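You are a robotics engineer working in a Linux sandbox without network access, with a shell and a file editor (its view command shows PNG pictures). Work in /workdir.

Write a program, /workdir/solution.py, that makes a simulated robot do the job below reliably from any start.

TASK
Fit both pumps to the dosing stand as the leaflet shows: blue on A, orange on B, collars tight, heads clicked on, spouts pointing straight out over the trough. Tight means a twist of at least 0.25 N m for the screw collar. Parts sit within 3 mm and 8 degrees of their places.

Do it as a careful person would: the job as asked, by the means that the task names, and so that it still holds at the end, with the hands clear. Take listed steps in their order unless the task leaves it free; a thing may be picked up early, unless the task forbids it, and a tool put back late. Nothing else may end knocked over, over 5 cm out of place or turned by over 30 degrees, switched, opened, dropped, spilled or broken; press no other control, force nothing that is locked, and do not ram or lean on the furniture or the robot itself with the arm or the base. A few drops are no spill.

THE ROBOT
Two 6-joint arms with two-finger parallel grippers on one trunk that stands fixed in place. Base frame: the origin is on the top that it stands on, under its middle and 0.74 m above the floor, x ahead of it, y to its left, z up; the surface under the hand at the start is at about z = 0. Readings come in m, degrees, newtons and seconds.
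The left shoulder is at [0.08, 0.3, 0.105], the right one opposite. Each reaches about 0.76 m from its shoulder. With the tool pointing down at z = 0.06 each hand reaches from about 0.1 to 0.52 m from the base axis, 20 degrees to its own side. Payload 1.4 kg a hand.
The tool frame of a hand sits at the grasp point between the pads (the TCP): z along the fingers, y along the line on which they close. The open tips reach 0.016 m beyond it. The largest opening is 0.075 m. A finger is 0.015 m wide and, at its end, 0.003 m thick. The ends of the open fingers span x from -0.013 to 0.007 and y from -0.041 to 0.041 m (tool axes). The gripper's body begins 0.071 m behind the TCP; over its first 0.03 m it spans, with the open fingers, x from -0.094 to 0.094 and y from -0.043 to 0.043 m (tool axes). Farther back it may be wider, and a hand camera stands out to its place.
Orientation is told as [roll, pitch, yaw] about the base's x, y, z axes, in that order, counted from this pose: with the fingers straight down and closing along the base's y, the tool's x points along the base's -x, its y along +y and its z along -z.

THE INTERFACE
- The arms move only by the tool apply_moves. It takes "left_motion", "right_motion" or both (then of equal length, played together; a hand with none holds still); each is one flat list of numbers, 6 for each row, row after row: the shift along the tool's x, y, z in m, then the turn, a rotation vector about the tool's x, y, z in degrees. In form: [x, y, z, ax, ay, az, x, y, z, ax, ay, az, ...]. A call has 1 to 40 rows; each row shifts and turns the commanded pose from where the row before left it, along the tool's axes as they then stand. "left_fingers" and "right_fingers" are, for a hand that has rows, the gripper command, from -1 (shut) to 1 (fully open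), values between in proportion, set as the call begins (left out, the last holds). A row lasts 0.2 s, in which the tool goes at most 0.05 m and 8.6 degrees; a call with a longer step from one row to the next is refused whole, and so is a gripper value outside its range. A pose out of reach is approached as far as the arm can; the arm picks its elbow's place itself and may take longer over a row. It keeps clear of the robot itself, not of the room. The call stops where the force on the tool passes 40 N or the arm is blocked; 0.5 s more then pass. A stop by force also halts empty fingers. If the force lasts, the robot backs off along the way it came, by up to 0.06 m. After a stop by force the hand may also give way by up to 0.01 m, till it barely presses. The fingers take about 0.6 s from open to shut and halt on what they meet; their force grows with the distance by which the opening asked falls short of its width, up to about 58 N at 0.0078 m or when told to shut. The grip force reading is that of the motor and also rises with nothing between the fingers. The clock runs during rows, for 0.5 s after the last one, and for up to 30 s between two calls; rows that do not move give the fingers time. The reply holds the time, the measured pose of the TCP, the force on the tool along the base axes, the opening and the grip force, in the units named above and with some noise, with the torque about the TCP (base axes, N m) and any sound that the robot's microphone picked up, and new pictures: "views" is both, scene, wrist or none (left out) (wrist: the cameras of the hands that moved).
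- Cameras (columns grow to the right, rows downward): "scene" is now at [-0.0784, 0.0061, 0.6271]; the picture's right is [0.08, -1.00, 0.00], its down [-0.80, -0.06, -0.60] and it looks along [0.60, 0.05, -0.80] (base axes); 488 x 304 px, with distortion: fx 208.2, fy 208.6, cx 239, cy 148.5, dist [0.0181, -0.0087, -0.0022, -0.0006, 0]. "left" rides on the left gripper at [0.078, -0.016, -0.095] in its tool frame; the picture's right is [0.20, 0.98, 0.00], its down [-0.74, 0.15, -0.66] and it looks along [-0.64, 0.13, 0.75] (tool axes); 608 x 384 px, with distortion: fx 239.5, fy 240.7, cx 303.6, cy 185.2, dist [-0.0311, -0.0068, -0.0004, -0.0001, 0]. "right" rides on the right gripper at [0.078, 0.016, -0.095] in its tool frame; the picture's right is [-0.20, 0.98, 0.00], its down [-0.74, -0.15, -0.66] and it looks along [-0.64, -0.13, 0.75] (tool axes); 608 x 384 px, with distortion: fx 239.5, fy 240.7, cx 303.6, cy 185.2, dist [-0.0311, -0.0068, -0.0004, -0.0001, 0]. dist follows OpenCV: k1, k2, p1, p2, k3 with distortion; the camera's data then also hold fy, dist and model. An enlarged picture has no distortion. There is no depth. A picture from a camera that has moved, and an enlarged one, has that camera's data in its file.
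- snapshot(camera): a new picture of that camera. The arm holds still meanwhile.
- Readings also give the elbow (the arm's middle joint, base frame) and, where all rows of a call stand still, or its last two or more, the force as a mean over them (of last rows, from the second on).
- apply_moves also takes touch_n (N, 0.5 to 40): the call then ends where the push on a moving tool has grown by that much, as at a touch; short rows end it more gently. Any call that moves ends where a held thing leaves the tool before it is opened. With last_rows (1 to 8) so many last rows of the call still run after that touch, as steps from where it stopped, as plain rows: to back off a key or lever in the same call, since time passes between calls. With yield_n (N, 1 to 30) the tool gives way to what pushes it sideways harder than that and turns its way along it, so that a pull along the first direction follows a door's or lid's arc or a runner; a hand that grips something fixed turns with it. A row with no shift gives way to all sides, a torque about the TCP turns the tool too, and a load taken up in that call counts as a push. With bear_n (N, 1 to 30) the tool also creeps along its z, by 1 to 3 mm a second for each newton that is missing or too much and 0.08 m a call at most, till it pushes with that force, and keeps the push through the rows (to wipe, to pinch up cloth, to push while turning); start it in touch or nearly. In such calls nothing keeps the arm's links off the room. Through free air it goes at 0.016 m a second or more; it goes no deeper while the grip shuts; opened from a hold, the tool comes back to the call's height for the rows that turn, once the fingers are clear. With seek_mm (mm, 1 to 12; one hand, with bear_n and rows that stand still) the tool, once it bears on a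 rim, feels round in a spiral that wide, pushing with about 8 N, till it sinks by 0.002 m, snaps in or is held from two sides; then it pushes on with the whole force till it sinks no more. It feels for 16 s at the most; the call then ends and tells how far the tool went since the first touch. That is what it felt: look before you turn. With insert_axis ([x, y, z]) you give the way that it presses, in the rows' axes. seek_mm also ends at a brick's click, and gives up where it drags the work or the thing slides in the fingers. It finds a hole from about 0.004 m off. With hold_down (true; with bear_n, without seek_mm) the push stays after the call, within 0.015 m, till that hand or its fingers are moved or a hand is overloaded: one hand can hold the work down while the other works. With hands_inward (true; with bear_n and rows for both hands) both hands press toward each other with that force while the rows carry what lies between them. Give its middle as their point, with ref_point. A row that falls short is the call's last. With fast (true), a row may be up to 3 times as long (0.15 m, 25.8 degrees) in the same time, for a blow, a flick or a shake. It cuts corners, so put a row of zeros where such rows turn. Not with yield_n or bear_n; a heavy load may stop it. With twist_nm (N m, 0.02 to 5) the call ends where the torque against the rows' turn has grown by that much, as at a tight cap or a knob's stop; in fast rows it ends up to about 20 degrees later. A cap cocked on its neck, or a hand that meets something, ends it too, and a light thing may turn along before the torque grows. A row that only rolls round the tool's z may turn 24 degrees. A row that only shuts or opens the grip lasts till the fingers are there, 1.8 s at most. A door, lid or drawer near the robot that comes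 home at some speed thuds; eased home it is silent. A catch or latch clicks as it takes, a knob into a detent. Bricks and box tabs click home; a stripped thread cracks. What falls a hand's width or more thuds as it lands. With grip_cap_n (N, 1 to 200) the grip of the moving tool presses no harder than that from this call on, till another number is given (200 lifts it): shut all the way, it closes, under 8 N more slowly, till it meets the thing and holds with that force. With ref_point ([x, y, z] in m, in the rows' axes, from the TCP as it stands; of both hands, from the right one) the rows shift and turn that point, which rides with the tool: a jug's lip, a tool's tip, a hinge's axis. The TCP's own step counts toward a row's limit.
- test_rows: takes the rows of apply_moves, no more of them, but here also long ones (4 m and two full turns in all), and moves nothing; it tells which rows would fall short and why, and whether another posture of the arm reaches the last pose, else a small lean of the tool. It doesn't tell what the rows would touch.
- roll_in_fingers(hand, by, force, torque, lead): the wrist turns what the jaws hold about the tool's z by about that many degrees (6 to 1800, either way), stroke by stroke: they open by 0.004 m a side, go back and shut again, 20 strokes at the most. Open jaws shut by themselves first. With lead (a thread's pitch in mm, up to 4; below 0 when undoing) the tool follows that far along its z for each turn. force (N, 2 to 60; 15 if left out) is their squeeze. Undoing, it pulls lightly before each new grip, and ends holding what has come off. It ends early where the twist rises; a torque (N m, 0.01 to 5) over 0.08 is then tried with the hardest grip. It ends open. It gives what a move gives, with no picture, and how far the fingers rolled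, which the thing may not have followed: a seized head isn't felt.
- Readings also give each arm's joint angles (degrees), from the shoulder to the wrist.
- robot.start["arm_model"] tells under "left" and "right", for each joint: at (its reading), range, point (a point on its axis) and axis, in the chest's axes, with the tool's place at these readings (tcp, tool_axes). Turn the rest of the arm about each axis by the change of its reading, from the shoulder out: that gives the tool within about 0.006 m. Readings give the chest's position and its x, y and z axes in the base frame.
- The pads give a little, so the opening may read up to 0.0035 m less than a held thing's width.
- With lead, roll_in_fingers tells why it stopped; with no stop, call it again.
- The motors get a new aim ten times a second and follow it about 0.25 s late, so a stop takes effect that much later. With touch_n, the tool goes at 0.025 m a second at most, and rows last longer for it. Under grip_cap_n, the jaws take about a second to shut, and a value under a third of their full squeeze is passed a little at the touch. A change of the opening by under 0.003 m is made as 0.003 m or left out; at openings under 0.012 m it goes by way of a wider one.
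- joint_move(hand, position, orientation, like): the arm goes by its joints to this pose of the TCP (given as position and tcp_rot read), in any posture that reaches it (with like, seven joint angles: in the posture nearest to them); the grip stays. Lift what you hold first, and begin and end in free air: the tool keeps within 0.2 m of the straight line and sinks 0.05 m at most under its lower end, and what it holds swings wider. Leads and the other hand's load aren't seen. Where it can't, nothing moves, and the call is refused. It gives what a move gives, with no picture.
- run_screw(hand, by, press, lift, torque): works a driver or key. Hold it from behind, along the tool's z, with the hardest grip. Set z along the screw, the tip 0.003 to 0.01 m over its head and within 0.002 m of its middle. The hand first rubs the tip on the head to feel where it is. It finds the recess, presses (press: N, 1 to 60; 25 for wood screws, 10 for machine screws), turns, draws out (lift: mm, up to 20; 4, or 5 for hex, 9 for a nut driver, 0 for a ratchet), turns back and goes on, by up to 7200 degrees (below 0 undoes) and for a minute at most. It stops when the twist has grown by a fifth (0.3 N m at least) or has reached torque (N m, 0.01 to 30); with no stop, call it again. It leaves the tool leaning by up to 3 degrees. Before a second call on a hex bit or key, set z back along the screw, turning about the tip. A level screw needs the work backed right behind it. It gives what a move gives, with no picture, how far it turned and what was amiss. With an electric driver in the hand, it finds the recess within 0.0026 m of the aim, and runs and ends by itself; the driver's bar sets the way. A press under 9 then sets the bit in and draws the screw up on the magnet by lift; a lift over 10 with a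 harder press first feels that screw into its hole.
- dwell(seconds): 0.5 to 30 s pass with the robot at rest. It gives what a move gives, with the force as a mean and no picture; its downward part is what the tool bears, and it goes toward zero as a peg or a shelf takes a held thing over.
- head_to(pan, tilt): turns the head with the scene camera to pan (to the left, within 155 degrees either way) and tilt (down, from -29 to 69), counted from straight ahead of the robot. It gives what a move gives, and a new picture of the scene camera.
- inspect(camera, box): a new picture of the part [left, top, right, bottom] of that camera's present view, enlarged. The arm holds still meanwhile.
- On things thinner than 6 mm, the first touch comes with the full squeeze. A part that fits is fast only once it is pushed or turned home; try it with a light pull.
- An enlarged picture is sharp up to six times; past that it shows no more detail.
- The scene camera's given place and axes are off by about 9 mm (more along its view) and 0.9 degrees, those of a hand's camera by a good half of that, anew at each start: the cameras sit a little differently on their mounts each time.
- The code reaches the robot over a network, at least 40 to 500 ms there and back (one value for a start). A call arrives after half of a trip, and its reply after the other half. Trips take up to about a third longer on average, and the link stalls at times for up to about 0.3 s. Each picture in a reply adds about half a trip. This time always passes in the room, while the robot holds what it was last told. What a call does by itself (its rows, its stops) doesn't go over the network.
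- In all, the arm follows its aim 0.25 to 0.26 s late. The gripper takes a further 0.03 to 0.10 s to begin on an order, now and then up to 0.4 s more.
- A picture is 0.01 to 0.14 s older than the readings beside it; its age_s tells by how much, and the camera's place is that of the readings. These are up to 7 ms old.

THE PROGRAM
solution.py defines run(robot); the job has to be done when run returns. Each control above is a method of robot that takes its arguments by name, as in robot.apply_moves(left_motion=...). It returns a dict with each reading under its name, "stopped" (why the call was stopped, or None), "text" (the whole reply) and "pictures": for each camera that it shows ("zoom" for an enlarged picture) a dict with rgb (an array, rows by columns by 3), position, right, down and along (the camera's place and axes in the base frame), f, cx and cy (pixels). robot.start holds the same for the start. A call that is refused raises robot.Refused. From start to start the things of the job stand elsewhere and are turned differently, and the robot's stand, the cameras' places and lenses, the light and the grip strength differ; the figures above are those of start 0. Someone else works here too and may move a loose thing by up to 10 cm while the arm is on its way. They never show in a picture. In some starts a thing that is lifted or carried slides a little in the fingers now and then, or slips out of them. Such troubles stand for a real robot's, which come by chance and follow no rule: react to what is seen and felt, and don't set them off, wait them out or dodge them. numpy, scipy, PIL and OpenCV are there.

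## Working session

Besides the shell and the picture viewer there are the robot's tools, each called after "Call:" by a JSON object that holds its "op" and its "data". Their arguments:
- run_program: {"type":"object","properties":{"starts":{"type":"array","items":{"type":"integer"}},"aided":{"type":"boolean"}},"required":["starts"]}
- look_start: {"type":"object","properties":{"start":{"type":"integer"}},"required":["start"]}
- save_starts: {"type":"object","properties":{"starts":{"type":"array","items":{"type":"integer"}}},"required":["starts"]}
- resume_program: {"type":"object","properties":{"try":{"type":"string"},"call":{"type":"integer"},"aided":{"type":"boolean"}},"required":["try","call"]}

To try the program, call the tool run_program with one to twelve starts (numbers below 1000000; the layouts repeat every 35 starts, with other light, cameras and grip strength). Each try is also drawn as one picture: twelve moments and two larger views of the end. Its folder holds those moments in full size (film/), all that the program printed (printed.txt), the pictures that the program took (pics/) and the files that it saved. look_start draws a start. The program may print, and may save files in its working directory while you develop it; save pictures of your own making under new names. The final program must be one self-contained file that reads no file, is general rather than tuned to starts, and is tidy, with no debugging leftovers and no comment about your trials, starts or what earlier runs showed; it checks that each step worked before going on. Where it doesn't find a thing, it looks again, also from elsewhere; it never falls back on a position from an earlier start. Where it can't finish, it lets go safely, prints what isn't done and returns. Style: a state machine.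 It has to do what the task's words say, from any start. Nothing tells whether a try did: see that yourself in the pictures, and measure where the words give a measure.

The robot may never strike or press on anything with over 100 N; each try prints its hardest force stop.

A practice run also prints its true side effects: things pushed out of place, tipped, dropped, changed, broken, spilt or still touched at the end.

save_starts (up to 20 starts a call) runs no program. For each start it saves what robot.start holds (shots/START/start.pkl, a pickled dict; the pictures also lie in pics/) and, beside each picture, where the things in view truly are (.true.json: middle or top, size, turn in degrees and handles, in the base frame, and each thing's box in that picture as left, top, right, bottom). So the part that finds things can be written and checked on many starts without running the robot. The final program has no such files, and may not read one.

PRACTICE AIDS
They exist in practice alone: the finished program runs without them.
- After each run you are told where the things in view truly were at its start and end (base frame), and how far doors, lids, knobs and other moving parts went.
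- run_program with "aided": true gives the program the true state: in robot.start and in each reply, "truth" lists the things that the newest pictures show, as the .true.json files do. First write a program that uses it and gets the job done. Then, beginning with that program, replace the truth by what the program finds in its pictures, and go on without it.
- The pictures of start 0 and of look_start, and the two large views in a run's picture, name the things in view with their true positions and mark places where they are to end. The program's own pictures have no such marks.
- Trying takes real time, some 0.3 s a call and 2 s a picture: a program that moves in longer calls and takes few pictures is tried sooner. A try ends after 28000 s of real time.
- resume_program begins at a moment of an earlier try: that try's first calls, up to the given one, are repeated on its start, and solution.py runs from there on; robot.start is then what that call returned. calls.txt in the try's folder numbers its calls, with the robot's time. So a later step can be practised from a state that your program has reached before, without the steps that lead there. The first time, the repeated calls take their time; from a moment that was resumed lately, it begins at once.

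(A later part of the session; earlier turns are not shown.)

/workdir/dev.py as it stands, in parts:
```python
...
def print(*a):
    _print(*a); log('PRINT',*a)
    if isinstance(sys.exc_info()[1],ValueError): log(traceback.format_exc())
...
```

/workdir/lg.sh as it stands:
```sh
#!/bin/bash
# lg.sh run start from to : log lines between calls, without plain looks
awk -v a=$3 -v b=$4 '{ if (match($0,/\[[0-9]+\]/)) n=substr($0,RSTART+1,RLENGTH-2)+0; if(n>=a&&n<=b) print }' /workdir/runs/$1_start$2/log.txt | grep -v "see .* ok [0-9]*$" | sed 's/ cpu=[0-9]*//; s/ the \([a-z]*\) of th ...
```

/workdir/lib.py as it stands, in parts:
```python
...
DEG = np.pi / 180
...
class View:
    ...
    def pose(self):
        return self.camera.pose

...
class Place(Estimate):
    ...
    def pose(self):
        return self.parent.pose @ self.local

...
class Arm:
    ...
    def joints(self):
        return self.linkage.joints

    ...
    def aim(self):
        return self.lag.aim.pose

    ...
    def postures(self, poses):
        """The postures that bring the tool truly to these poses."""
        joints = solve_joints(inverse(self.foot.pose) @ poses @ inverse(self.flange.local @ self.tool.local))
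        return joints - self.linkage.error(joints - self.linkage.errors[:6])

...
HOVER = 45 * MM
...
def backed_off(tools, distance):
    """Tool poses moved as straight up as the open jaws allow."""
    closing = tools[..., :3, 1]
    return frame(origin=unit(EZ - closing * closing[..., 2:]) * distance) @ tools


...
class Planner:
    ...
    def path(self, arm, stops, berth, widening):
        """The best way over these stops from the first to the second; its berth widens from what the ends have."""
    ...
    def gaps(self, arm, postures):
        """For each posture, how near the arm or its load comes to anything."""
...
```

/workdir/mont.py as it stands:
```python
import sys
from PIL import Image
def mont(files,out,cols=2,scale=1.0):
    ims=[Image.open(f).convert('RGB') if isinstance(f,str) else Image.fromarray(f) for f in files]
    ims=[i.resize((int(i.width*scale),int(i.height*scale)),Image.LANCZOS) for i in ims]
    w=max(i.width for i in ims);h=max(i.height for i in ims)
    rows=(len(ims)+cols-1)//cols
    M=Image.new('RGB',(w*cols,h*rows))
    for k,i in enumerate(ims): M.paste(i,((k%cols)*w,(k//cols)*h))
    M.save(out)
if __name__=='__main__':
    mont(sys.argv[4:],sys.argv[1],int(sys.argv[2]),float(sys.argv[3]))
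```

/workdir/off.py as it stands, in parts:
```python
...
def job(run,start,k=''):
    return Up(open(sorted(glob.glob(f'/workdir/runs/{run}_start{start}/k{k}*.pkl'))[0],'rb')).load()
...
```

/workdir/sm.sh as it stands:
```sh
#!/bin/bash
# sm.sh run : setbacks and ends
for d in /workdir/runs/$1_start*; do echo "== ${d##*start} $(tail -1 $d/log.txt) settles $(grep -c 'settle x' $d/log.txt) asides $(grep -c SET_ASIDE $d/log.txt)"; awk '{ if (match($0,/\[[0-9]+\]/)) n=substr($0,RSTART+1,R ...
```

```bash
cd /workdir; cat src/60_planner.py; cat build.py; cat dev.py
```

```text
# ---------------------------------------------------------------- choosing grips and ways

PAD = np.array([-3, 0, 8]) * MM    # The point of the tool that a part's axis is to pass through.
TIP = np.array([0, 0, 14.5]) * MM
SLACK = 10 * MM                    # How much wider than a part the jaws stand while they pass it.
HOVER = 45 * MM
COLLAR_WIDTH = 47.4 * MM
EASY_UP = tool_pose(np.zeros(3), 0.0, 15 * DEG)[2, :3]    # What points up, in the axes of a tool at ease.


class Grips:
    """All ways to hold a part by one of its cylinders: poses of the tool on the part, by lean and azimuth."""

    LEANS = np.arange(-176, 177, 8) * DEG
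    AZIMUTHS = np.arange(0, 360, 10) * DEG

    def __init__(self, middle, width, best_lean, cost=0.0, for_fitting=True):
        self.middle, self.width, self.for_fitting = middle, width * MM, for_fitting
        self.tools = middle @ tool_pose(np.zeros(3), self.AZIMUTHS, self.LEANS[:, None]) @ frame(origin=-PAD)
        leans = self.LEANS[:, None] + 0 * self.AZIMUTHS
        self.costs = cost + np.minimum(((np.abs(leans) / DEG - best_lean) / 36) ** 2, 3) + 0.7 * (leans < 0)


@functools.cache
def grips_of(kind):
    if kind.name == 'barrel':
        return [Grips(shift(z=28 * MM), 14.8, 60), Grips(shift(z=41 * MM), 14.8, 60, 0.4),
                Grips(shift(z=17 * MM), 14.8, 60, 0.4), Grips(shift(z=-24 * MM), 23, 80, 0.4, False),
                Grips(shift(z=-66 * MM), 7.5, 80, 2.0, False)]
    if kind.name == 'collar':
        return [Grips(shift(z=15 * MM), 47.4, 24), Grips(shift(z=6 * MM), 47.4, 24, 0.0, False)]
    if kind.name == 'ring':
        return [Grips(shift(z=max(kind.height - 8.5 * MM, 13.8 * MM)), 26, 24)]
    return [Grips(shift(z=20 * MM), 36, 24), Grips(shift(z=27 * MM), 36, 50, 0.5, False),
            Grips(shift(z=6 * MM), 29.5, 70, 0.5, False), Grips(shift(z=1 * MM), 29.5, 70, 1.0, False),
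            Grips(shift(30 * MM, 0, 17 * MM) @ spin(EY, 92 * DEG), 9.2, 90, 1.0, False)]


def postures_of(part):
    """The poses that a part may equally be said to have; a round one gets its x in a vertical plane."""
    pose = part.pose
    if not part.kind.round:
        return [pose]
    pose = pose @ spin(EZ, heading(pose[2]))
    flipped = pose @ shift(z=part.kind.height) @ spin(EX, np.pi)
    return [p for p in (pose, flipped) if p[2, 2] > -0.5] if part.kind.name == 'ring' else [pose]


def backed_off(tools, distance):
    """Tool poses moved as straight up as the open jaws allow."""
    closing = tools[..., :3, 1]
    return frame(origin=unit(EZ - closing * closing[..., 2:]) * distance) @ tools


def shoving_poses(part, way):
    """Tool poses in which the shut fingertips, behind a part or in its hole, are about to push it that way."""
    azimuth, roll, lean = grid(Grips.AZIMUTHS, np.arange(-30, 31, 10) * DEG, np.arange(-40, 61, 10) * DEG).T
    turns = spin(EZ, azimuth) @ spin(EX, roll) @ tool_pose(np.zeros(3), 0.0, lean) @ frame(origin=-TIP)
    middle = carry(part.pose, part.kind.anchor)
    spread = part.corners - middle
    behind = way * ((spread @ way).min() - 8 * MM) + EZ * (spread[:, 2].min() + 8 * MM)
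    inside = EZ * (spread[:, 2].max() - 2 * MM)
    tools = np.vstack([frame(origin=middle + offset) @ turns for offset in (behind, inside)])
    surface, balls = KDTree(carry(part.pose, part.kind.shape.points)), jaw_balls(0.0)
    before, after = ((surface.query(carry(tools, balls[:, :3]) + way * distance, distance_upper_bound=0.012)[0]
                      - balls[:, 3]).min(1) for distance in (0, 7 * MM))
    return tools[(before > MM) & (after < 0)]


def ways_up(kind):
    """For each way in which a part may be set down, the directions in it that can then point up."""
    if kind.name == 'head':
        return [rest[2:] for rest, _, _ in kind.rests[:3]]
    rolls = spin(EZ, Grips.AZIMUTHS)[:, :3, :3]
    if kind.name == 'barrel':
        return [rolls @ kind.rests[0][0][2]]
    return [EZ[None], -EZ[None]] + [rolls @ EX] * (kind.name == 'collar')


class Plan:
    """Which arm takes a part that has this pose, or else shoves it, and the tool's pose on the part."""

    def __init__(self, cost, arm, pose, grips, tool, shove=None):
        self.cost, self.arm, self.pose, self.grips, self.tool, self.shove = cost, arm, pose, grips, tool, shove
        self.opening = grips.width + SLACK if grips else 0.0


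def cheapest(plans):
    return min((plan for plan in plans if np.isfinite(plan.cost)), key=lambda plan: plan.cost, default=None)


class Planner:
    def __init__(self, scene):
        self.scene = scene
        self.shunned = {arm: np.zeros((0, 6)) for arm in scene.arms}

    def shun(self, arm):
        """Has later plans keep away from the posture in which the arm has just failed."""
        self.shunned[arm] = np.vstack([self.shunned[arm], arm.joints])

    def rate(self, arm, ways, opening, but=()):
        """The cost of passing through a few tool poses (first axis), for many choices; endless if impossible."""
        choices = ways.shape[1:-2]
        ways = ways.reshape(len(ways), -1, 4, 4)
        costs = np.full(ways.shape[1], np.inf)
        postures = arm.postures(ways)
        room = joint_room(postures).min(0) / DEG
        able = np.flatnonzero((room > 2.5) & (ways[..., 2, 2].max(0) < 0.3))
        if len(able):
            centres, radii = arm.balls(postures[:, able], opening)
            wanted = np.minimum(1.1 * MM + 1.1 * radii, 14 * MM)
            share = np.minimum(self.scene.clearance(centres, radii, but) / wanted, 1).min(0)
            reach = length(ways[0, able, :2, 3] - arm.mounting[:2, 3])
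            cost = (6 * (1 - share.min(1)) ** 2 + 0.5 * ((1 - share) ** 2).sum(1)
                    + (np.maximum(12 - room[able], 0) / 6) ** 2 + (np.maximum(reach - 0.35, 0) / 0.2) ** 2
                    + 0.25 * postures[0, able, 4] ** 2 + 0.05 * postures[0, able, 5] ** 2
                    + np.exp(-(length(postures[0, able, None] - self.shunned[arm]) / 0.5) ** 2).sum(1))
            costs[able] = np.where(share.min(1) > 0.25, cost, np.inf)
        return costs.reshape(choices)

    def rate_picks(self, arm, part, pose, grips, wanted):
        """The cost of each wanted grip on a part that lies so."""
        tools = grips.tools[wanted]
        balls = jaw_balls(grips.width + 1.5 * MM)
        gaps = [block.distance(np.eye(4), carry(tools, balls[:, :3])) - balls[:, 3] for block in part.kind.blocks]
        wanted = wanted.copy()
        wanted[wanted] = (np.min(gaps, (0, 2)) > 0) & (np.abs((pose @ tools)[:, 2, 1]) < 0.66)
        tools = pose @ grips.tools[wanted]
        costs = np.full(wanted.shape, np.inf)
        if len(tools):
            with part.supposed(pose):
                ways = np.array([backed_off(tools, distance) for distance in (0, 15 * MM, HOVER)])
                costs[wanted] = self.rate(arm, ways, grips.width + SLACK) + 3 * tools[:, 2, 1] ** 2
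        return costs + grips.costs

    def rate_seating(self, arm, part, tools, step, opening):
        """The cost of bringing a part down to its seat, which these tool poses have it in."""
        ways = np.array([shift(z=height) @ tools for height in np.linspace(0, step.entry + 10 * MM, 4)])
        return self.rate(arm, ways, opening, [part])

    def seatings(self, part, step):
        """For each arm and set of grips, what fitting the part costs with each grip."""
        result = []
        for arm, grips in itertools.product(self.scene.arms, grips_of(part.kind)):
            if grips.for_fitting:
                costs = self.rate_seating(arm, part, step.seat @ grips.tools, step, grips.width + SLACK)
                if part.kind.round:
                    costs = costs.min(1, keepdims=True) + np.zeros(costs.shape)
                result.append((arm, grips, costs))
        return result

    def direct(self, part, poses, seatings):
        """The best plan that fits a part without setting it down, if there is one."""
        plans = []
        for (arm, grips, seating), pose in itertools.product(seatings, poses):
            if np.isfinite(seating).any():
                costs = self.rate_picks(arm, part, pose, grips, np.isfinite(seating)) + seating
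                plans.append(Plan(costs.min(), arm, pose, grips, grips.tools.reshape(-1, 4, 4)[costs.argmin()]))
        return cheapest(plans)

    def picks(self, part):
        """All plans that take a part up, whether or not they can fit it."""
        plans = []
        for arm, grips, pose in itertools.product(self.scene.arms, grips_of(part.kind), postures_of(part)):
            costs = self.rate_picks(arm, part, pose, grips, np.ones(grips.costs.shape, bool))
            able = np.isfinite(costs)
            plans += [Plan(cost, arm, pose, grips, tool) for cost, tool in zip(costs[able], grips.tools[able])]
        return plans

    def layings(self, part, plan, up):
        """Where a part, so held, can be set down with that side up: cost, pose at letting go, and at rest."""
        easy = plan.tool[:3, :3] @ EASY_UP
        steepest = 30 if abs(up[2]) > 0.9 else {'barrel': 0, 'collar': 12, 'head': 30}[part.kind.name]
        tilt = np.clip(angle_between(up, easy) / DEG - 25, 0, steepest) * DEG
        resting = frame(aligning(up, EZ))
        held = spin(unit(np.cross(resting[:3, :3] @ easy, EZ)), tilt) @ resting
        x, y, yaw = grid(np.arange(0.14, 0.5, 0.04), np.arange(-0.52, 0.53, 0.04), np.arange(0, 360, 30) * DEG).T
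        places = shift(x, y) @ spin(EZ, yaw)
        cloud = part.kind.cloud - part.kind.anchor
        footprint = carry(resting, cloud)[::len(cloud) // 20] * (1, 1, 0)
        footprint = carry(places, footprint + unit(footprint) * 12 * MM)
        ground = self.scene.ground(footprint)
        room = self.scene.clearance(footprint + EZ * (ground[..., None] + 25 * MM), 0.0, [part]).min(1)
        places = (shift(z=ground[:, 0]) @ places)[(np.ptp(ground, axis=1) == 0) & (room > 21 * MM)]
        held, resting = (shift(z=-carry(pose, cloud)[:, 2].min()) @ pose @ frame(origin=-part.kind.anchor)
                         for pose in (held, resting))
        balls = jaw_balls(plan.opening)
        fall = max((balls[:, 3] - carry(held @ plan.tool, balls[:, :3])[:, 2]).max() + MM, 0)
        held, resting = places @ shift(z=fall) @ held, places @ resting
        ways = np.array([backed_off(held @ plan.tool, distance) for distance in (MM, HOVER)])
        costs = (plan.cost + self.rate(plan.arm, ways, plan.opening, [part]) + (tilt / (20 * DEG)) ** 2
                 + fall / (2 * MM) + 2 * length(held[:, :2, 3] - part.pose[:2, 3]))
        return [(costs[k], plan, held[k], resting[k]) for k in np.flatnonzero(np.isfinite(costs))]

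    def aside(self, part, plans, seatings):
        """Of these plans, the best for setting a part down where it can be taken better: cost, plan and poses."""
        layings = []
        for arm, ups in itertools.product(self.scene.arms, ways_up(part.kind)):
            ranked, unlike = [], {}
            for plan in plans:
                angles = angle_between(ups, plan.tool[:3, :3] @ EASY_UP)
                if plan.arm is arm and angles.min() < 85 * DEG:
                    ranked.append((plan.cost + (angles.min() / (20 * DEG)) ** 2, plan, ups[angles.argmin()]))
            for _, plan, up in sorted(ranked, key=lambda entry: entry[0]):
                unlike.setdefault(tuple(np.rint(8 * up @ plan.tool[:3, :3])), (plan, up))
            trials = (self.layings(part, plan, up) for plan, up in itertools.islice(unlike.values(), 10))
            layings += itertools.chain(*itertools.islice(filter(None, trials), 3))
        layings.sort(key=lambda laying: laying[0])
        best = (np.inf, None, None, None)
        for cost, plan, held, resting in layings[:40] + layings[40::1 + len(layings) // 120]:
            onward = self.direct(part, [resting], seatings) if cost + 1 < best[0] else None
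            if onward and cost + onward.cost < best[0]:
                best = (cost + onward.cost, plan, held, resting)
        # If it can be fitted from nowhere, it is at least to lie where it can be taken more nearly upright.
        for cost, plan, held, resting in [] if best[1] else layings[::1 + len(layings) // 50]:
            with part.supposed(resting):
                cost += 50 + min([pick.cost - 25 * pick.tool[2, :3] @ EASY_UP for pick in self.picks(part)], default=40)
            if cost < best[0]:
                best = (cost, plan, held, resting)
        return best

    def shove(self, part):
        """For a part that is hemmed in, the best plan that pushes it into the open with the shut fingertips."""
        plans = []
        for way, distance in itertools.product(circle(1.0, 0.0, 12), (22 * MM, 40 * MM)):
            moves = frame(origin=np.linspace(0, way * (distance + 3 * MM), 5))
            track = carry(moves, part.corners + EZ * 3 * MM)
            grazing = max(-self.scene.clearance(track, 0.0, [part]).min() / MM, 0)
            if grazing > 5.5:
                continue
            with part.supposed(frame(origin=way * distance) @ part.pose):
                onward = min([plan.cost for plan in self.picks(part)], default=15)
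            onward += grazing ** 2 / 2 + 2 * (np.ptp(self.scene.ground(track[-1])) > 0)
            tools = shoving_poses(part, way)
            ways = np.array([shift(z=HOVER), shift(z=15 * MM), *moves, shift(z=15 * MM) @ moves[-1]])[:, None] @ tools
            for arm in self.scene.arms:
                plans += [Plan(cost + onward, arm, part.pose, None, inverse(part.pose) @ tool, moves[-1])
                          for cost, tool in zip(self.rate(arm, ways, 0.0, [part]), tools) if np.isfinite(cost)]
        return cheapest(plans)

    def vantage(self, arms):
        """The arm, and the pose for it, whose camera shows most of what has been seen least."""
        x, y, z, azimuth, lean = grid([0.15, 0.25, 0.35, 0.45], np.arange(-0.05, 0.5, 0.1), [0.19, 0.23],
                                      np.arange(-150, 151, 30) * DEG, np.array([-10, 10, 25]) * DEG).T
        choices = []
        for arm in arms:
            poses = tool_pose(np.stack([x, y * arm.side, z], 1), azimuth, lean)
            poses = poses[joint_room(arm.postures(poses)) > 8 * DEG]
            postures = arm.postures(poses)
            for pose in poses[(self.gaps(arm, postures) > 35 * MM) & (np.abs(postures[:, 4]) < 30 * DEG)]:
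                seen = self.scene.in_sight(arm.camera, pose @ arm.camera.local)
                choices.append((self.scene.unseen[seen].sum(), arm, pose))
        return max(choices, key=lambda choice: choice[0])[1:]

    def way_out(self, arm):
        """The pose to which a hand best withdraws from close quarters: about upward, or else backward."""
        start = arm.tool.pose
        up, back = (backed_off(start, 1.0) - start)[:3, 3], -start[:3, 2]
        ways = unit(np.vstack([EZ, up, up + circle(0.22, 0, 8), up + back, back]))
        if arm.load and self.scene.clearance(arm.load.corners, 0.0, [arm.load]).min() < -4 * MM:
            ways = ways[:1]
        poses = frame(origin=np.arange(9, 136, 9)[:, None, None] * MM * ways) @ start
        postures = arm.postures(poses)
        able = np.minimum.accumulate(joint_room(postures)) > min(joint_room(arm.joints), 0)
        gaps = np.full(able.shape, -2 * MM)
        if able.any():
            gaps[able] = self.gaps(arm, postures[able])
        way = np.argmax(np.minimum(gaps[:5], 4 * MM).sum(0) + 2 * MM * ways[:, 2])
        count = min(able[:, way].sum(), 5 + np.argmax(gaps[4:, way] > 6 * MM))
        return poses[count - 1, way] if count else start

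    def stroke(self, collar, step):
        """The arm that best turns a collar, and the tool poses of one clockwise stroke, seen from the neck."""
        grips = grips_of(collar.kind)[0]
        seat = frame(self.scene.stand.pose[:3, :3], step.seat[:3, 3])
        choices = []
        for arm in self.scene.arms:
            ways = np.array([shift(z=height) @ seat @ grips.tools for height in (0, 10 * MM, 30 * MM, 55 * MM)])
            costs = self.rate(arm, ways, COLLAR_WIDTH + SLACK, [collar]) + grips.costs
            for count in range(3, 14):
                worst = np.max([np.roll(costs, k, 1) for k in range(count + 1)], 0) + 20 / count
                lean, first = np.unravel_index(worst.argmin(), worst.shape)
                choices.append((worst.min(), arm, grips.tools[lean, first - np.arange(count + 1)]))
        cost, arm, tools = min(choices, key=lambda choice: choice[0])
        if np.isinf(cost):
            raise Setback('neither hand can turn the collar')
        return arm, tools

    def route(self, arm, goal):
        """Postures, one for each row, that take an arm and its load clear of everything to a posture."""
        stops = [arm.joints, goal]
        for end in (arm.joints, goal):
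            lifts = np.vstack([grid([0], [0], [0.03, 0.07, 0.11, 0.16]), circle(0.035, 0.015, 5), circle(0.05, 0.09, 5)])
            stops += list(arm.postures(frame(origin=lifts) @ arm.links(end)[-1]))
            stops += [end - (0, back, raised, 0, 0, 0) for back, raised in ((0.1, 0.1), (0.1, 0.3), (0.3, 0.3),
                                                                            (0.45, -0.2), (0.2, 0.7))]
            stops.append(np.array([end[0], -0.2, 1.25, 1.2, 0.5 * end[4], 0.7 * end[5]]))
        stops = stops[:2] + [stop for stop in stops[2:] if joint_room(stop) > 2 * DEG]
        if joint_room(goal) > 0:
            for berth, widening in ((15 * MM, 0.12), (5 * MM, 0.03), (2 * MM, 0.0)):
                path = self.path(arm, stops, berth, widening)
                if path:
                    return np.vstack([[*self.leg(a, b, 1.0), b] for a, b in zip(path, path[1:])])
        raise Setback(f'the {arm.name} arm has no free way')

    def path(self, arm, stops, berth, widening):
        """The best way over these stops from the first to the second; its berth widens from what the ends have."""
        ends = np.array(stops[:2])
        places, margins = arm.links(ends)[-1][:, None, :3, 3], self.gaps(arm, ends)[:, None] - 2 * MM
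        queue, done = [(0.0, 0.0, True, [0])], set()
        while queue:
            _, cost, checked, path = heapq.heappop(queue)
            here = stops[path[-1]]
            if path[-1] in done:
                continue
            if not checked:
                leg = self.leg(stops[path[-2]], here, 0.4)
                gaps = self.gaps(arm, leg)
                needed = (margins + widening * length(arm.links(leg)[-1][:, :3, 3] - places)).min(0)
                if (gaps > np.minimum(needed, berth)).all():
                    cost += effort(stops[path[-2]], here) * np.mean((np.maximum(25 - gaps / MM, 0) / 10) ** 2)
                    heapq.heappush(queue, (cost + effort(here, stops[1]), cost, True, path))
            elif path[-1] == 1:
                return [stops[k] for k in path]
            else:
                done.add(path[-1])
                for k in set(range(len(stops))) - done:
                    further = cost + effort(here, stops[k]) + 0.5
                    heapq.heappush(queue, (further + effort(stops[k], stops[1]), further, False, path + [k]))
        return None

    @staticmethod
    def leg(start, end, stride):
        count = 1 + int(effort(start, end) / stride)
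        return np.linspace(start, end, count + 1)[1:]

    def gaps(self, arm, postures):
        """For each posture, how near the arm or its load comes to anything."""
        centres, radii = arm.balls(postures, arm.opening)
        if arm.load:
            points = carry(arm.links(postures)[-1] @ arm.load.local, arm.load.kind.cloud)
            centres, radii = np.hstack([centres, points]), np.append(radii, np.zeros(points.shape[1]))
        return self.scene.clearance(centres, radii, [arm.load]).min(1)


def effort(start, end):
    """About how many rows lie between two postures."""
    step = np.abs(end - start)
    turning = length([step[0] + step[5], step[4], (end - start)[1:4].sum()])
    return max(turning / (6 * DEG), length(step * (0.45, 0.45, 0.35, 0.24, 0.17, 0.05)) / (30 * MM))
import glob,sys
src='\n\n'.join(open(f).read().strip('\n')+'\n' for f in sorted(glob.glob('/workdir/src/*.py')))
open('/workdir/lib.py','w').write(src)
if len(sys.argv)>1:
    extra='' if sys.argv[1]=='final' else '\n\n'+open(sys.argv[1]).read()
    open('/workdir/solution.py','w').write(src+extra)
# ---- development harness
import sys,os,time,pickle,io,json,glob,traceback
sys.path.insert(0,'/workdir')
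np.set_printoptions(precision=1,suppress=True,linewidth=200)
CFG=json.load(open('/workdir/cfg.json'))
LOG=open('log.txt','w')
def log(*a): LOG.write(' '.join(map(str,a))+'\n'); LOG.flush()
T0=time.time()
U=np.array([MM]*3+[DEG]*3)
class Tap:
    def __init__(s,robot): s._r=robot; s.start=robot.start; s.Refused=robot.Refused; s.n=0; s.t=0; s.truth={}; s.last=robot.start
    def __getattr__(s,n):
        fn=getattr(s._r,n)
        def g(**k):
            if time.time()-T0>CFG.get('wall',2400): raise TimeoutError('wall cap')
            r=fn(**k); s.n+=1; s.t=r.get('time_s',s.t); s.last=r
            if r.get('truth'): s.truth=r['truth']
            extra=[l for l in r['text'].split('\n') if not l.startswith(('left_','right_','time_s','chest','head pan','left joints','right joints','stops so far'))] if n not in('inspect','snapshot') else []
            if extra or r['stopped']: log(f'   [{s.n}] {n}',{a:b for a,b in k.items() if 'motion' not in a},' | '.join(extra).replace('; the commanded pose is now the measured one',''))
            return r
        return g
def overlay(view,bodies,others=()):
    im=cv2.resize(np.clip(view.rgb,0,255).astype(np.uint8),None,fx=1.5,fy=1.5,interpolation=cv2.INTER_CUBIC)
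    for k,(sh,P) in enumerate(bodies):
        e=Edges(view,sh,P,[b for j,b in enumerate(bodies) if j!=k]+list(others))
        for u,o in zip(e.pixels,e.outline):
            x,y=np.rint((u+0.5)*1.5-0.5).astype(int); cv2.circle(im,(int(x),int(y)),1,(0,255,0) if o else (255,0,255),-1)
    return im
_refine=Scene.refine
def refine(self,view,things):
    rel=lambda:{t:inverse(view.pose)@t.pose for t in things}
    a=rel(); v=_refine(self,view,things); b=rel(); n=self.camera.robot.n
    bad=[t.name for t in v if not v[t]]
    big=[f'{t.name}{twist_of(inverse(a[t])@b[t])[:5]/U[:5]}' for t in v if v[t] and (length(twist_of(inverse(a[t])@b[t])[:5]/U[:5])>2.5 and t is getattr(JOB,'part',None) or t.parent is not self.room and t.name!='finger' and length(twist_of(inverse(a[t])@b[t])[:5]/U[:5])>1)]
    log(f'   [{n}] see {view.camera.name} f{view.focal[0]:.0f} ok {len(v)-len(bad)}',*(['MISS',bad] if bad else []),*big)
    C=inverse(view.pose)
    cv2.imwrite(f'o{n:03d}.jpg',overlay(view,[(t.kind.shape,C@t.pose) for t in things],[(s,C@p) for s,p in self.bodies(view.camera,things)])[...,::-1])
    return v
Scene.refine=refine
JOB=None
_print=print
def print(*a):
    _print(*a); log('PRINT',*a)
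    if isinstance(sys.exc_info()[1],ValueError): log(traceback.format_exc())
_settle=Arm.settle
def settle(self,pose,tolerance=0.8*MM,point=np.zeros(3)):
    n=self.robot.n
    try: _settle(self,pose,tolerance,point)
    finally:
        if self.robot.n-n>3: log(f'   [{self.robot.n}] settle x{self.robot.n-n} tol {tolerance*1000:.1f}',(carry(self.tool.pose,point)-carry(pose,point))*1000,'F',self.force)
Arm.settle=settle
_retrace=Scene.retrace
def retrace(self,view,thing):
    a=thing.pose; r=_retrace(self,view,thing)
    if r: log('      retraced',thing.name,twist_of(inverse(a)@thing.pose)/U)
    return r
Scene.retrace=retrace
_drive=Arm.drive; _command=Arm.command; MOVES=open('moves.pkl','wb')
def command(self,postures,**k): self._cmd=np.array(postures); return _command(self,postures,**k)
def drive(self,postures,free=True,**k):
    q=self.joints; r=_drive(self,postures,free,**k)
    if free: pickle.dump((self.name,self.robot.n,q,np.array(postures),self._cmd,self.joints),MOVES); MOVES.flush()
    return r
Arm.drive=drive; Arm.command=command
_glide=Arm.glide
def glide(self,pose,stride=12*MM,free=True):
    _glide(self,pose,stride,free)
    if not free: log(f'   [{self.robot.n}] felt miss',(self.tool.pose[:3,3]-pose[:3,3])*1000,where(JOB))
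Arm.glide=glide
_send=Arm.send
def send(self,aims,opening=None,**k):
    r=_send(self,aims,opening,**k)
    if JOB and JOB.state.__name__=='tighten': log(f'   [{self.robot.n}] Mz {self.moment[2]:.2f}')
    if JOB and JOB.state.__name__=='press': log(f'   [{self.robot.n}] push',where(JOB))
    return r
Arm.send=send
class Pk(pickle.Pickler):
    def persistent_id(s,o):
        if isinstance(o,Tap): return 'robot'
        if isinstance(o,type) and globals().get(o.__name__) is o and o.__module__==Job.__module__: return o.__name__
class Up(pickle.Unpickler):
    def persistent_load(s,i): return s.robot if i=='robot' else globals()[i]
def where(job):
    o=''
    if job.step and job.part and job.part.parent is not job.scene.room: o+=f' part-seat {job.misfit()/U}'
    if job.arm: o+=f' w {job.arm.opening*1000:.1f} F {job.arm.force}'
    return o
def run(robot):
    global JOB
    robot=Tap(robot); t0=time.time()
    if robot.start['time_s']>0:
        start=os.getcwd().split('start')[-1].split('_')[0]
        f=glob.glob(f"/workdir/runs/{CFG['from']}_start{start}/k{CFG['call']:03d}_*.pkl")
        f=max(f,key=os.path.getmtime) if 'state' not in CFG else [x for x in f if CFG['state'] in x][0]
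        u=Up(open(f,'rb')); u.robot=robot; job=u.load(); robot.n=CFG['call']
        for a in job.scene.arms: a.take_in(robot.start)
    else: job=Job(robot)
    JOB=job
    if CFG.get('patch'): exec(open('/workdir/'+CFG['patch']).read(),globals())
    try:
      while job.state:
        name=job.state.__name__
        log(f'[{robot.n}] t={robot.t:.0f} cpu={time.process_time():.0f} {name.upper()} {job.step}'+where(job))
        if name=='approach' and job.plan: p=job.plan; log('   plan',p.arm.name,'cost %.1f'%p.cost,'at',(p.grips.middle if p.grips else p.shove)[:3,3]*1000,'lean %.0f'%(np.arctan2(-p.tool[2,0],-p.tool[2,2])/DEG))
        if name in CFG.get('keep',[]) or name.startswith('fit'):
            with open(f'k{robot.n:03d}_{name}.pkl','wb') as f: Pk(f).dump(job)
        if f'{name} {job.step}'.startswith(CFG.get('stop','#')): break
        job.advance()
    except Exception as e:
        log(traceback.format_exc()); print('CRASH',repr(e))
    log('end',robot.n,robot.t,'wall %.0f'%(time.time()-t0))
```

```bash
cd /workdir; ./sm.sh 027 160 40 2>/dev/null | grep -A28 "start41" | head -50; grep -n "force\b\|blocked" runs/027_start41/log.txt | cut -c1-220 | head
```

```text
263:   [316] apply_moves {} stopped in row 3 (left hand): the force on the tool passed its limit at 40 N (the readings are from after the stop)
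```

```bash
cd /workdir; ./lg.sh 027 41 285 330 190; cat runs/027_start41/printed.txt | head -40
```

```text
[288] t=546 SCREW blue collar ps [-0.4 -0. 1.7 -0.1 -0.4 0. ] w 56.9 F [-2.9 3.2 -1.9]
 [289] see left f640 ok 3 collar[0.2 -0.5 -1.5 -0.1 -0.1]
 [296] apply_moves {'twist_nm': 0.25} stopped in row 31 (left hand): the torque grew by the amount asked
[296] t=566 TIGHTEN blue collar ps [-0.4 -0. 0.8 -0.2 -0.4 0. ] w 46.8 F [-0.3 0.2 0.8]
 [297] Mz 0.26
 [298] Mz 0.40
 [299] Mz 0.64
 [300] Mz 0.77
 [301] Mz 0.12
 [302] Mz 0.03
 [303] Mz -0.04
 [303] felt miss [0.7 0.6 0.4] ps [-0.4 -0. 0.8 -0.2 -0.4 0. ] w 57.6 F [-0.8 4.1 -3.1]
 [304] see left f714 ok 3 blue barrel[0.9 -1.3 -0.4 -0. 0.2] collar[0.8 -1.3 -1. -0.1 0.1]
[305] t=574 CHOOSE blue collar ps [-0.5 0. 0.2 -0.3 -0.4 -0. ] w 57.6 F [-0.8 4.1 -3.1]
[305] t=574 SEARCH orange collar ps [-0.6 -120.9 0.5 0.2 -0.2 0. ] w 57.6 F [-0.8 4.1 -3.1]
 [307] see left f240 ok 9 blue barrel[-1.8 1.8 -1. -0.1 0. ] orange barrel[-2.4 1.9 -1.2 -0.1 0. ] collar[-1.8 1.8 -1.1 -0.1 -0.1]
[307] t=580 CHOOSE orange collar ps [-0.6 -120.9 0.5 0.1 -0.3 0. ] w 57.6 F [1.7 -1.5 1.3]
[307] t=580 SEARCH orange collar ps [-0.6 -120.9 0.5 0.1 -0.3 0. ] w 57.6 F [1.7 -1.5 1.3]
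[311] t=592 CHOOSE orange collar ps [-0.5 -120.8 0.4 0. -0.2 0. ] w 10.0 F [1.4 -0.9 0.7]
[311] t=592 APPROACH orange collar w 10.0 F [1.4 -0.9 0.7]
 plan left cost 4.4 at [0. 0. 15.] lean 72
 [315] see left f240 ok 0 MISS ['collar']
PRINT Setback with orange collar: not found where expected: collar
[315] t=608 RECOVER orange collar w 57.3 F [-22.9 -6.7 -0.6]
 [316] apply_moves {} stopped in row 3 (left hand): the force on the tool passed its limit at 40 N (the readings are from after the stop)
[317] t=611 REVIEW orange collar w 67.6 F [-2.3 -1. -0.8]
 [323] see scene f520 ok 7 MISS ['collar']
[326] t=619 CHOOSE orange collar w 67.6 F [1.7 4.3 4.1]
[326] t=619 APPROACH orange collar w 67.6 F [1.7 4.3 4.1]
PRINT Setback with orange collar: neither hand can take it
[326] t=619 RECOVER orange collar w 67.6 F [1.7 4.3 4.1]
[329] t=626 REVIEW orange collar w 74.5 F [0.2 -1.6 -2.1]
```

```bash
cd /workdir; ls runs/027_start41/ | grep -E "o3(0[5-9]|1|2)|k3(0|1|2)" | tr '\n' ' '; ls runs/027_start41/pics | grep -E "^3(0[7-9]|1|2[0-3])" | grep png | tr '\n' ' '; cat off.py; sed -n 305,318p runs/027_start41/calls.txt | cut -c1-200
```

```text
k305_choose.pkl k307_choose.pkl k311_choose.pkl k315_recover.pkl k326_choose.pkl k326_recover.pkl o305.jpg o307.jpg o310.jpg o311.jpg o315.jpg o318.jpg o320.jpg o323.jpg o324.jpg o325.jpg o326.jpg o329.jpg 310_zoom.png 312_zoom.png 317_zoom.png 319_zoom.png from dbg import *
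import lib,pickle,glob,time,sys
class Up(pickle.Unpickler):
    def persistent_load(s,i): return None if i=='robot' else getattr(lib,i)
def job(run,start,k=''):
    return Up(open(sorted(glob.glob(f'/workdir/runs/{run}_start{start}/k{k}*.pkl'))[0],'rb')).load()
def lean(p): return np.arctan2(-p.tool[2,0],-p.tool[2,2])/DEG
import json,re
from PIL import Image
def pic(run,start,n):
    d=f'/workdir/runs/{run}_start{start}/'
    calls=[int(l.split()[0]) for l in open(d+'calls.txt') if l.split()[-1] in('inspect','snapshot','head_to')]
    fs=sorted(glob.glob(d+'pics/*[a-z].json'),key=lambda f:int(f.split('/')[-1].split('_')[0])); fs=[f for f in fs if 'true' not in f and '/000_' not in f]
    assert len(fs)==len(calls),(len(fs),len(calls)); f=fs[calls.index(n)]
    d=json.load(open(f)); d['rgb']=np.array(Image.open(f[:-4]+'png').convert('RGB')); return d
def upgrade(j):
    sc=j.scene
    if hasattr(sc.room,'places'): sc.room.estimates=sc.room.places
    j.planner=Planner(sc)
    for p in (0,1): sc.rings[p].kind=ring_kind(p,RING_HEIGHTS[p]); sc.barrels[p].kind=barrel_kind(p); sc.heads[p].kind=head_kind(p)
    sc.stand.kind=stand_kind(); sc.boards[0].kind=board_kind(1); sc.boards[1].kind=board_kind(-1); sc.leaflet.kind=leaflet_kind(); sc.collars[0].kind=sc.collars[1].kind=collar_kind()
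    return j
def chain(j,step,part,maxn=4):
    "offline: plans until direct"
    o=[]; pl=j.planner
    for _ in range(maxn):
        se=pl.seatings(part,step); d=pl.direct(part,postures_of(part),se)
        c,p,h,r=(np.inf,None,None,None) if d and d.cost<=5 else pl.aside(part,pl.picks(part),se)
        if d and d.cost<=c+2: return o+[f'D {d.arm.name[0]} {d.cost:.1f} l{lean(d):.0f}'],True
        if p is None: return o+['NONE'],False
        o.append(f'A {p.arm.name[0]} {p.cost:.1f}/{c:.1f} x{p.grips.middle[0,3]*1000:.0f}z{p.grips.middle[2,3]*1000:.0f} l{lean(p):.0f} tilt{np.degrees(length(turn_of(inverse(h)@r))):.0f} up{r[2,2]:.1f}')
        part.local=r
    return o,False
305 575.1 s inspect
306 579.9 s apply_moves
307 580.0 s snapshot
308 586.4 s apply_moves
309 591.9 s apply_moves
310 592.1 s snapshot
311 593.5 s inspect
312 595.3 s apply_moves
313 600.8 s apply_moves
314 607.7 s apply_moves
315 607.9 s snapshot
316 610.0 s apply_moves
317 611.2 s apply_moves
318 611.4 s snapshot
```

```bash
cd /workdir; rm -f v/a.png; d=runs/027_start41; python3 mont.py v/a.png 2 0.7 $d/o310.jpg $d/o311.jpg $d/o315.jpg $d/o318.jpg; cat > /tmp/t.py <<'E'
import sys; sys.path.insert(0,'/workdir')
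from off import *
np.set_printoptions(precision=1,suppress=True)
j=job('027',41,'315')
for p in j.scene.parts+j.scene.fixtures: print(p.name,p.known,p.pose[:3,3]*1000,p.pose[:3,2].round(2))
a=j.arm; print(a.name,a.tool.pose[:3,3]*1000,a.joints/DEG,(a.aim[:3,3]-a.reading[:3,3])*1000)
goal=backed_off(j.part.pose@j.plan.tool,HOVER); print(goal[:3,3]*1000,a.postures(goal)/DEG, j.planner.gaps(a,a.joints[None]))
E
python3 /tmp/t.py
```

```text
blue barrel True [144.4  21.8 113.8] [-0. -0.  1.]
orange barrel True [263.1  -2.  113.3] [0. 0. 1.]
collar True [565.4 590.9  20.5] [ 0.8 -0.2  0.5]
collar True [144.6  22.2 100.8] [0. 0. 1.]
blue ring True [ 378.3 -227.7    6.4] [-0.  0.  1.]
orange ring True [265.8 313.    4.9] [0. 0. 1.]
blue head True [382.8 254.2   7.3] [0. 0. 1.]
orange head True [ 238.2 -333.     7.8] [ 0. -0.  1.]
stand True [194.  -18.6  -0.1] [0. 0. 1.]
left board True [280.3 227.1  -0.3] [ 0. -0.  1.]
right board True [ 280.6 -262.    -0.5] [0. 0. 1.]
leaflet True [508.5 -42.1   0.9] [ 0. -0.  1.]
left [579.8 567.3  89.3] [ 17.   64.6  21.7  59.   30.3 -21.8] [ -2.5  -6.7 -23.6]
[576.3 558.2  70.7] [ 16.7  66.9  19.9  62.2  28.6 -21.6] [0.]
```

View /workdir/v/a.png

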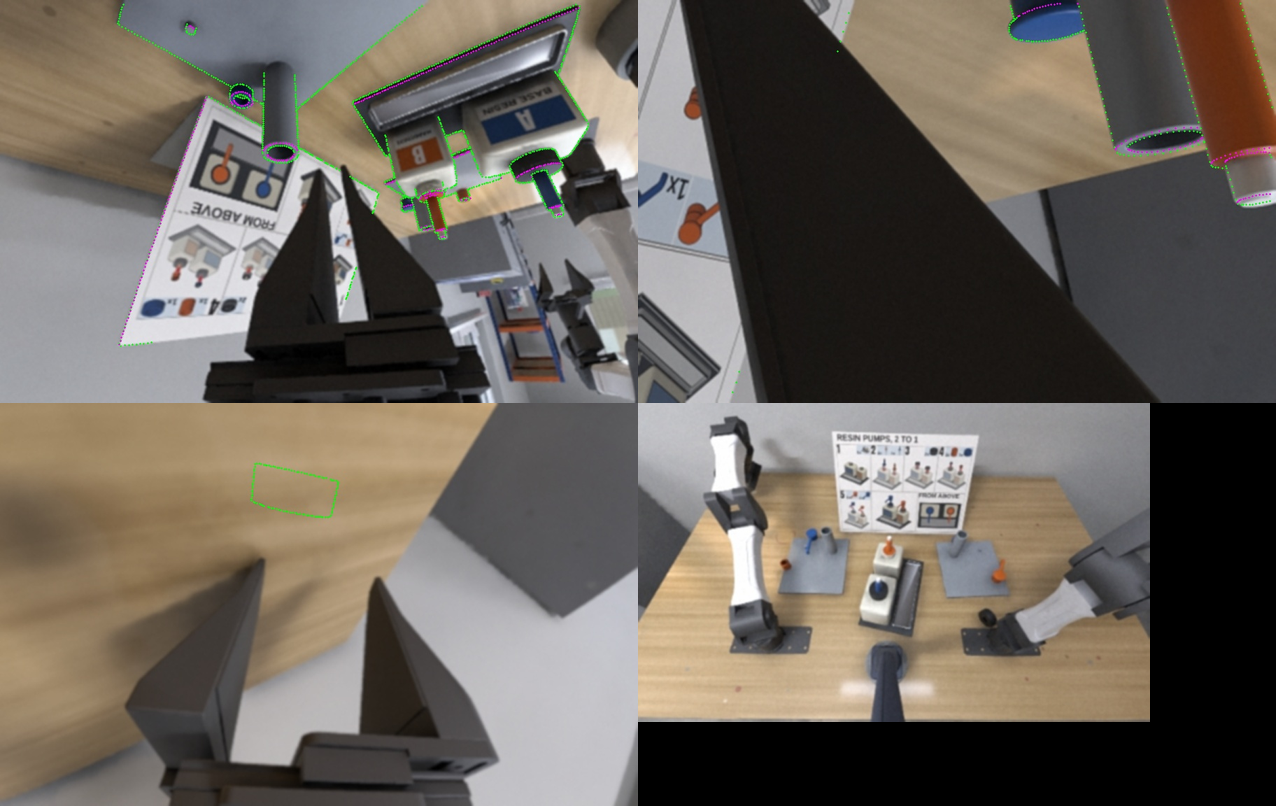

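```bash
cd /workdir; cat src/35_finder.py; grep -n "FOOTING" src/27_robot_model.py src/25_models.py; sed -n '/^def leaflet_kind/,/^$/p' src/25_models.py; grep -n "TABLE\|CANISTER_TOP" src/*.py | head
```

```text
# ---------------------------------------------------------------- finding things in a picture

TABLE = np.array([(0.0, -0.66), (0.7, 0.66)])    # The corners of the part of it that is searched.


def outline_of(view, shape, pose, limit=110):
    """Pixels, outward normals and paints along a body's outline, hidden stretches included."""
    index, outline, paint = shape.edges_from(inverse(pose)[:3, 3])
    keep = np.flatnonzero(outline)
    keep = keep[::1 + len(keep) // limit]
    points = carry(pose, shape.points[index[keep]])
    outward = unit(np.cross(shape.tangents[index[keep]] @ pose[:3, :3].T, points))
    outward *= np.sign((outward * (shape.normals[index[keep]].sum(1) @ pose[:3, :3].T)).sum(1))[:, None]
    pixels = view.pixels(points)
    return pixels, unit(view.pixels(points + outward * MM) - pixels), paint[keep]


def find_fixture(view, kind, xs, ys, yaws, others=()):
    """The pose of a thing that stands flat on the table within these ranges, and its support."""
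    to_camera = inverse(view.pose)
    others = [(shape, to_camera @ pose) for shape, pose in others]
    blocked = view.cover(others)
    cell = grid(*[np.arange(-2, 3) * 0.01] * 2, [0.0])
    trials = []
    for x, y, yaw in grid(np.arange(*xs, 0.05), np.arange(*ys, 0.05), np.arange(*yaws, 6) * DEG):
        pixels, normals, paints = outline_of(view, kind.shape, to_camera @ on_table(x, y, yaw))
        spots = view.pixels(carry(to_camera, cell + (x, y, 0.03)))
        pixels = pixels + (spots - spots[len(cell) // 2])[:, None]
        steps = view.step_across(pixels, normals, paints, view.focal[0] * 0.012)
        scores = np.where(sample(blocked, pixels), 0.3, steps).mean(1)
        trials.append((scores.max(), on_table(*(cell[scores.argmax(), :2] + (x, y)), yaw)))
    trials.sort(key=lambda trial: -trial[0])
    prior = np.diag([0.02, 0.02, 0.01, 0.01, 0.01, 0.15]) ** 2
    fits = [Fit(view, [(kind.shape, to_camera @ pose)], others, prior, (10, 5, 3)) for _, pose in trials[:8]]
    best = max(fits, key=lambda fit: fit.odds[0].sum() / (len(fit.odds[0]) + 20))
    return view.pose @ best.poses[0], best.support[0]


def sample(mask, pixels):
    at = np.rint(pixels).astype(np.int32)
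    return mask[np.clip(at[..., 1], 0, mask.shape[0] - 1), np.clip(at[..., 0], 0, mask.shape[1] - 1)]


class Sighting:
    """A part as found in one picture: its pose in the room and how well it explains the picture."""

    def __init__(self, score, pose, covariance):
        self.score, self.pose, self.covariance = score, pose, covariance


class Search:
    """Looks in one view for parts that lie at about that level, among the known bodies (shape, pose)."""

    def __init__(self, view, known, ground, level):
        self.view, self.ground, self.level = view, ground, level
        self.height = level + 20 * MM
        self.to_camera = inverse(view.pose)
        self.known = [(shape, self.to_camera @ pose) for shape, pose in known]
        rows, columns = np.mgrid[0:view.height:4, 0:view.width:4]
        spots, floor = (view.ground(np.stack([columns, rows], -1).reshape(-1, 2) + 1.5, z) for z in (self.height, level))
        floor[:, 2] = np.minimum(ground(floor), level + 10 * MM) + 2 * MM
        nearby = ((spots[:, :2] > TABLE[0]) & (spots[:, :2] < TABLE[1])).all(1) & (floor[:, 2] > level)
        nearby, self.blocked, covered = (
            cv2.resize(mask.reshape(rows.shape).astype(np.float32), (view.width, view.height)) > 0.5
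            for mask in (nearby, *[view.hidden(carry(self.to_camera, p), self.known) for p in (spots, floor)]))
        self.open = nearby & ~self.blocked    # Where a loose part would show.
        self.bare = self.open & ~covered      # Where, without one, a light surface would.
        logs = np.log(view.rgb + 10)
        redness, blueness = logs[..., 0] - logs[..., 1], logs[..., 2] - logs[..., 0]
        table = self.open if self.open.sum() > 100 else np.ones_like(self.open)
        self.masks = {ORANGE: redness > np.clip(np.percentile(redness[table], 80) + 0.2, 0.36, 0.56),
                      BLUE: blueness > np.clip(np.percentile(blueness[table], 90) + 0.25, 0.3, 0.5)}

    def scale(self, point):
        """Pixels for a metre at that point of the room."""
        return self.view.focal[0] / max(carry(self.to_camera, point)[2], 0.03)

    def patches(self, paint):
        """Where something of this paint shows: a pixel and a mask (none for black) for each place."""
        if paint == BLACK:
            return [(pixel, None) for pixel in self.dark_spots()]
        mask = cv2.morphologyEx(self.masks[paint].astype(np.uint8), cv2.MORPH_CLOSE, np.ones((3, 3), np.uint8))
        count, labels, stats, middles = cv2.connectedComponentsWithStats(mask)
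        seen = np.bincount(labels[self.open], minlength=count)
        found = []
        for k in np.argsort(-seen[1:])[:8] + 1:
            area = seen[k] / self.scale(self.view.ground(middles[k], self.height)) ** 2
            if area > (7 * MM) ** 2 and seen[k] > max(12, 0.25 * stats[k, cv2.CC_STAT_AREA]):
                found.append((middles[k], labels == k))
        return found

    def dark_spots(self):
        """The pixels where a collar's width of the table is darker than all round it."""
        spots = grid(*[np.arange(*ends, 0.003) for ends in TABLE.T], [self.height])
        points = carry(self.to_camera, spots).reshape(len(np.unique(spots[:, 0])), -1, 3)
        pixels = self.view.pixels(points)
        valid = (self.view.within(pixels) & (points[..., 2] > 0.03) & sample(self.bare, pixels)).astype(np.float32)
        dark = sample(self.view.contrasts(1.0)[..., BLACK], pixels)
        away = length(grid(*[np.arange(-13, 14) * 3.0] * 2)).reshape(27, 27)
        shares, means = [], []
        for area in (away < 21, (away > 28) & (away < 39)):
            shares.append(cv2.filter2D(valid, -1, area / area.sum()))
            means.append(cv2.filter2D(dark * valid, -1, area / area.sum()) / np.maximum(shares[-1], 0.01))
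        depth = (means[0] - means[1]) * (shares[0] > 0.45) * (shares[1] > 0.3)
        peaks = (depth >= cv2.dilate(depth, np.ones((15, 15), np.uint8))) & (depth > 0.45)
        return pixels[peaks][np.argsort(-depth[peaks])[:5]]

    def resting(self, kind, rotation, pixel):
        """The pose in which a part, so turned, shows at that pixel and lies on what is under it."""
        offsets = (kind.shape.points[::9] - kind.anchor) @ rotation.T
        lowest = self.view.ground(pixel, self.level - offsets[:, 2].min())
        upward = (self.view.pose[:3, 3] - lowest) / (self.view.pose[2, 3] - lowest[2])
        spots = lowest + np.arange(20)[:, None] * MM * upward
        points = spots[:, None] + offsets
        free = (points[..., 2] - self.ground(points)).min(1) > -0.6 * MM
        return frame(rotation, spots[free.argmax()] - rotation @ kind.anchor)

    def guesses(self, kind, pixel):
        """The likeliest poses of a part near that pixel, for each way it may lie."""
        step = max(3 * MM * self.scale(self.view.ground(pixel, self.height)), 1.5)
        shifts = grid(*[np.arange(-5, 6) * step] * 2)
        for rest, count, oddness in kind.rests:
            height = self.level + 4 * MM - ((kind.shape.corners - kind.anchor) @ rest.T)[:, 2].min()
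            spot = self.view.ground(pixel, height)
            trials = []
            for yaw in np.arange(count) * 2 * np.pi / count:
                rotation = turn(EZ * yaw) @ rest
                pose = self.to_camera @ frame(rotation, spot - rotation @ kind.anchor)
                pixels, normals, paints = outline_of(self.view, kind.shape, pose)
                pixels = pixels + shifts[:, None]
                steps = self.view.step_across(pixels, normals, paints, round(max(step, 2.0)))
                scores = np.where(sample(self.blocked, pixels), 0.35, steps).mean(1)
                trials.append((scores.max(), rotation, pixel + shifts[scores.argmax()]))
            scores = np.array([trial[0] for trial in trials])
            peaks = (scores >= np.roll(scores, 1)) & (scores >= np.roll(scores, -1)) & (scores > 0.15)
            for k in [k for k in np.argsort(-scores) if peaks[k]][:2]:
                yield self.resting(kind, *trials[k][1:]), oddness

    def settle(self, kind, pose, reach):
        """Fits a part that lies about so; its height stays close to the one at which it rests."""
        spread = np.zeros((6, 6))
        spread[:3, :3] = pose[:3, :3].T * (0.01, 0.01, 0.002)
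        spread[3:, 3:] = np.eye(3) * 0.25
        spread[:3, 3:] = np.cross(kind.anchor, spread[3:, 3:]).T
        return Fit(self.view, [(kind.shape, self.to_camera @ pose)], self.known, spread @ spread.T,
                   narrowing(reach * self.scale(pose[:3, 3]), 3.0))

    def blackness(self, filled):
        """The share of these pixels that is darker than the table about them, even if it gleams."""
        about = cv2.dilate(filled.astype(np.uint8), np.ones((int(np.sqrt(filled.sum())) | 1,) * 2, np.uint8)) > 0
        inside, about = filled & self.bare, about & ~filled & self.bare
        if inside.sum() <= 0.3 * filled.sum() or not about.any():
            return 0.0
        light = self.view.rgb.max(2)
        return np.interp(light[inside] / np.percentile(light[about], 65), (0.72, 0.95), (1, 0)).mean()

    def rate(self, kind, fit, patch):
        edges = fit.edges[0]
        if len(edges.points) < 15:
            return 0.0
        filled = self.view.cover([(kind.shape, fit.poses[0])])
        outer = edges.outline & ~sample(filled, edges.pixels + 2.5 * edges.normals)
        sharp = self.view.step_across(edges.pixels[outer], edges.normals[outer], edges.paint[outer], 2)
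        score = 0.5 * sharp.sum() / (outer.sum() + 2) + 0.5 * fit.support[0]
        if patch is None:
            score *= self.blackness(filled)
        else:
            filled = cv2.dilate(filled.astype(np.uint8), np.ones((3, 3), np.uint8)) > 0
            score *= (patch & filled & self.open).sum() / (patch & self.open).sum()
        return score * (0.7 + 0.3 * min(1.0, 1.3 * len(edges.points) / edges.expected))

    def sighting(self, kind, pixel, patch):
        """The pose of a part of this kind that best explains a patch, if any."""
        trials = []
        for pose, oddness in self.guesses(kind, pixel):
            fit = self.settle(kind, pose, 7 * MM)
            trials.append((self.rate(kind, fit, patch) - oddness, fit))
        if not trials:
            return None
        score, fit = max(trials, key=lambda trial: trial[0])
        pixel = self.view.pixels(carry(fit.poses[0], kind.anchor))
        fit = self.settle(kind, self.resting(kind, (self.view.pose @ fit.poses[0])[:3, :3], pixel), 0)
        return Sighting(score, self.view.pose @ fit.poses[0], fit.covariance)
src/27_robot_model.py:113:FOOTING = casing(*[slab(40, 106, 0, [(0, 0), (0, 8)], (60, y, 0)) for y in (-300, 300)],
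src/27_robot_model.py:115:FOOTING_BLOCKS = [drum(56, 0, 25), Block(70, 35, 30, 0, 700, (-35, 0, 0)),
def leaflet_kind():
    slope, middle = tipped(EX, 60.3), (0, -19.5, 133.4)
    sheet = slab(211, 151.2, 0, [(0, -1), (0, 0)]) @ slope.T + middle
    return Kind('leaflet', WHITE, Shape([(sheet, WHITE)], 4), [Block(211, 152, 0, -40, 0, middle, slope)])

src/25_models.py:3:CANISTER_TOP = 98 * MM
src/35_finder.py:3:TABLE = np.array([(0.0, -0.66), (0.7, 0.66)])    # The corners of the part of it that is searched.
src/35_finder.py:62:        nearby = ((spots[:, :2] > TABLE[0]) & (spots[:, :2] < TABLE[1])).all(1) & (floor[:, 2] > level)
src/35_finder.py:94:        spots = grid(*[np.arange(*ends, 0.003) for ends in TABLE.T], [self.height])
src/50_scene.py:174:        for level in (0.0, CANISTER_TOP) if kinds else ():
```

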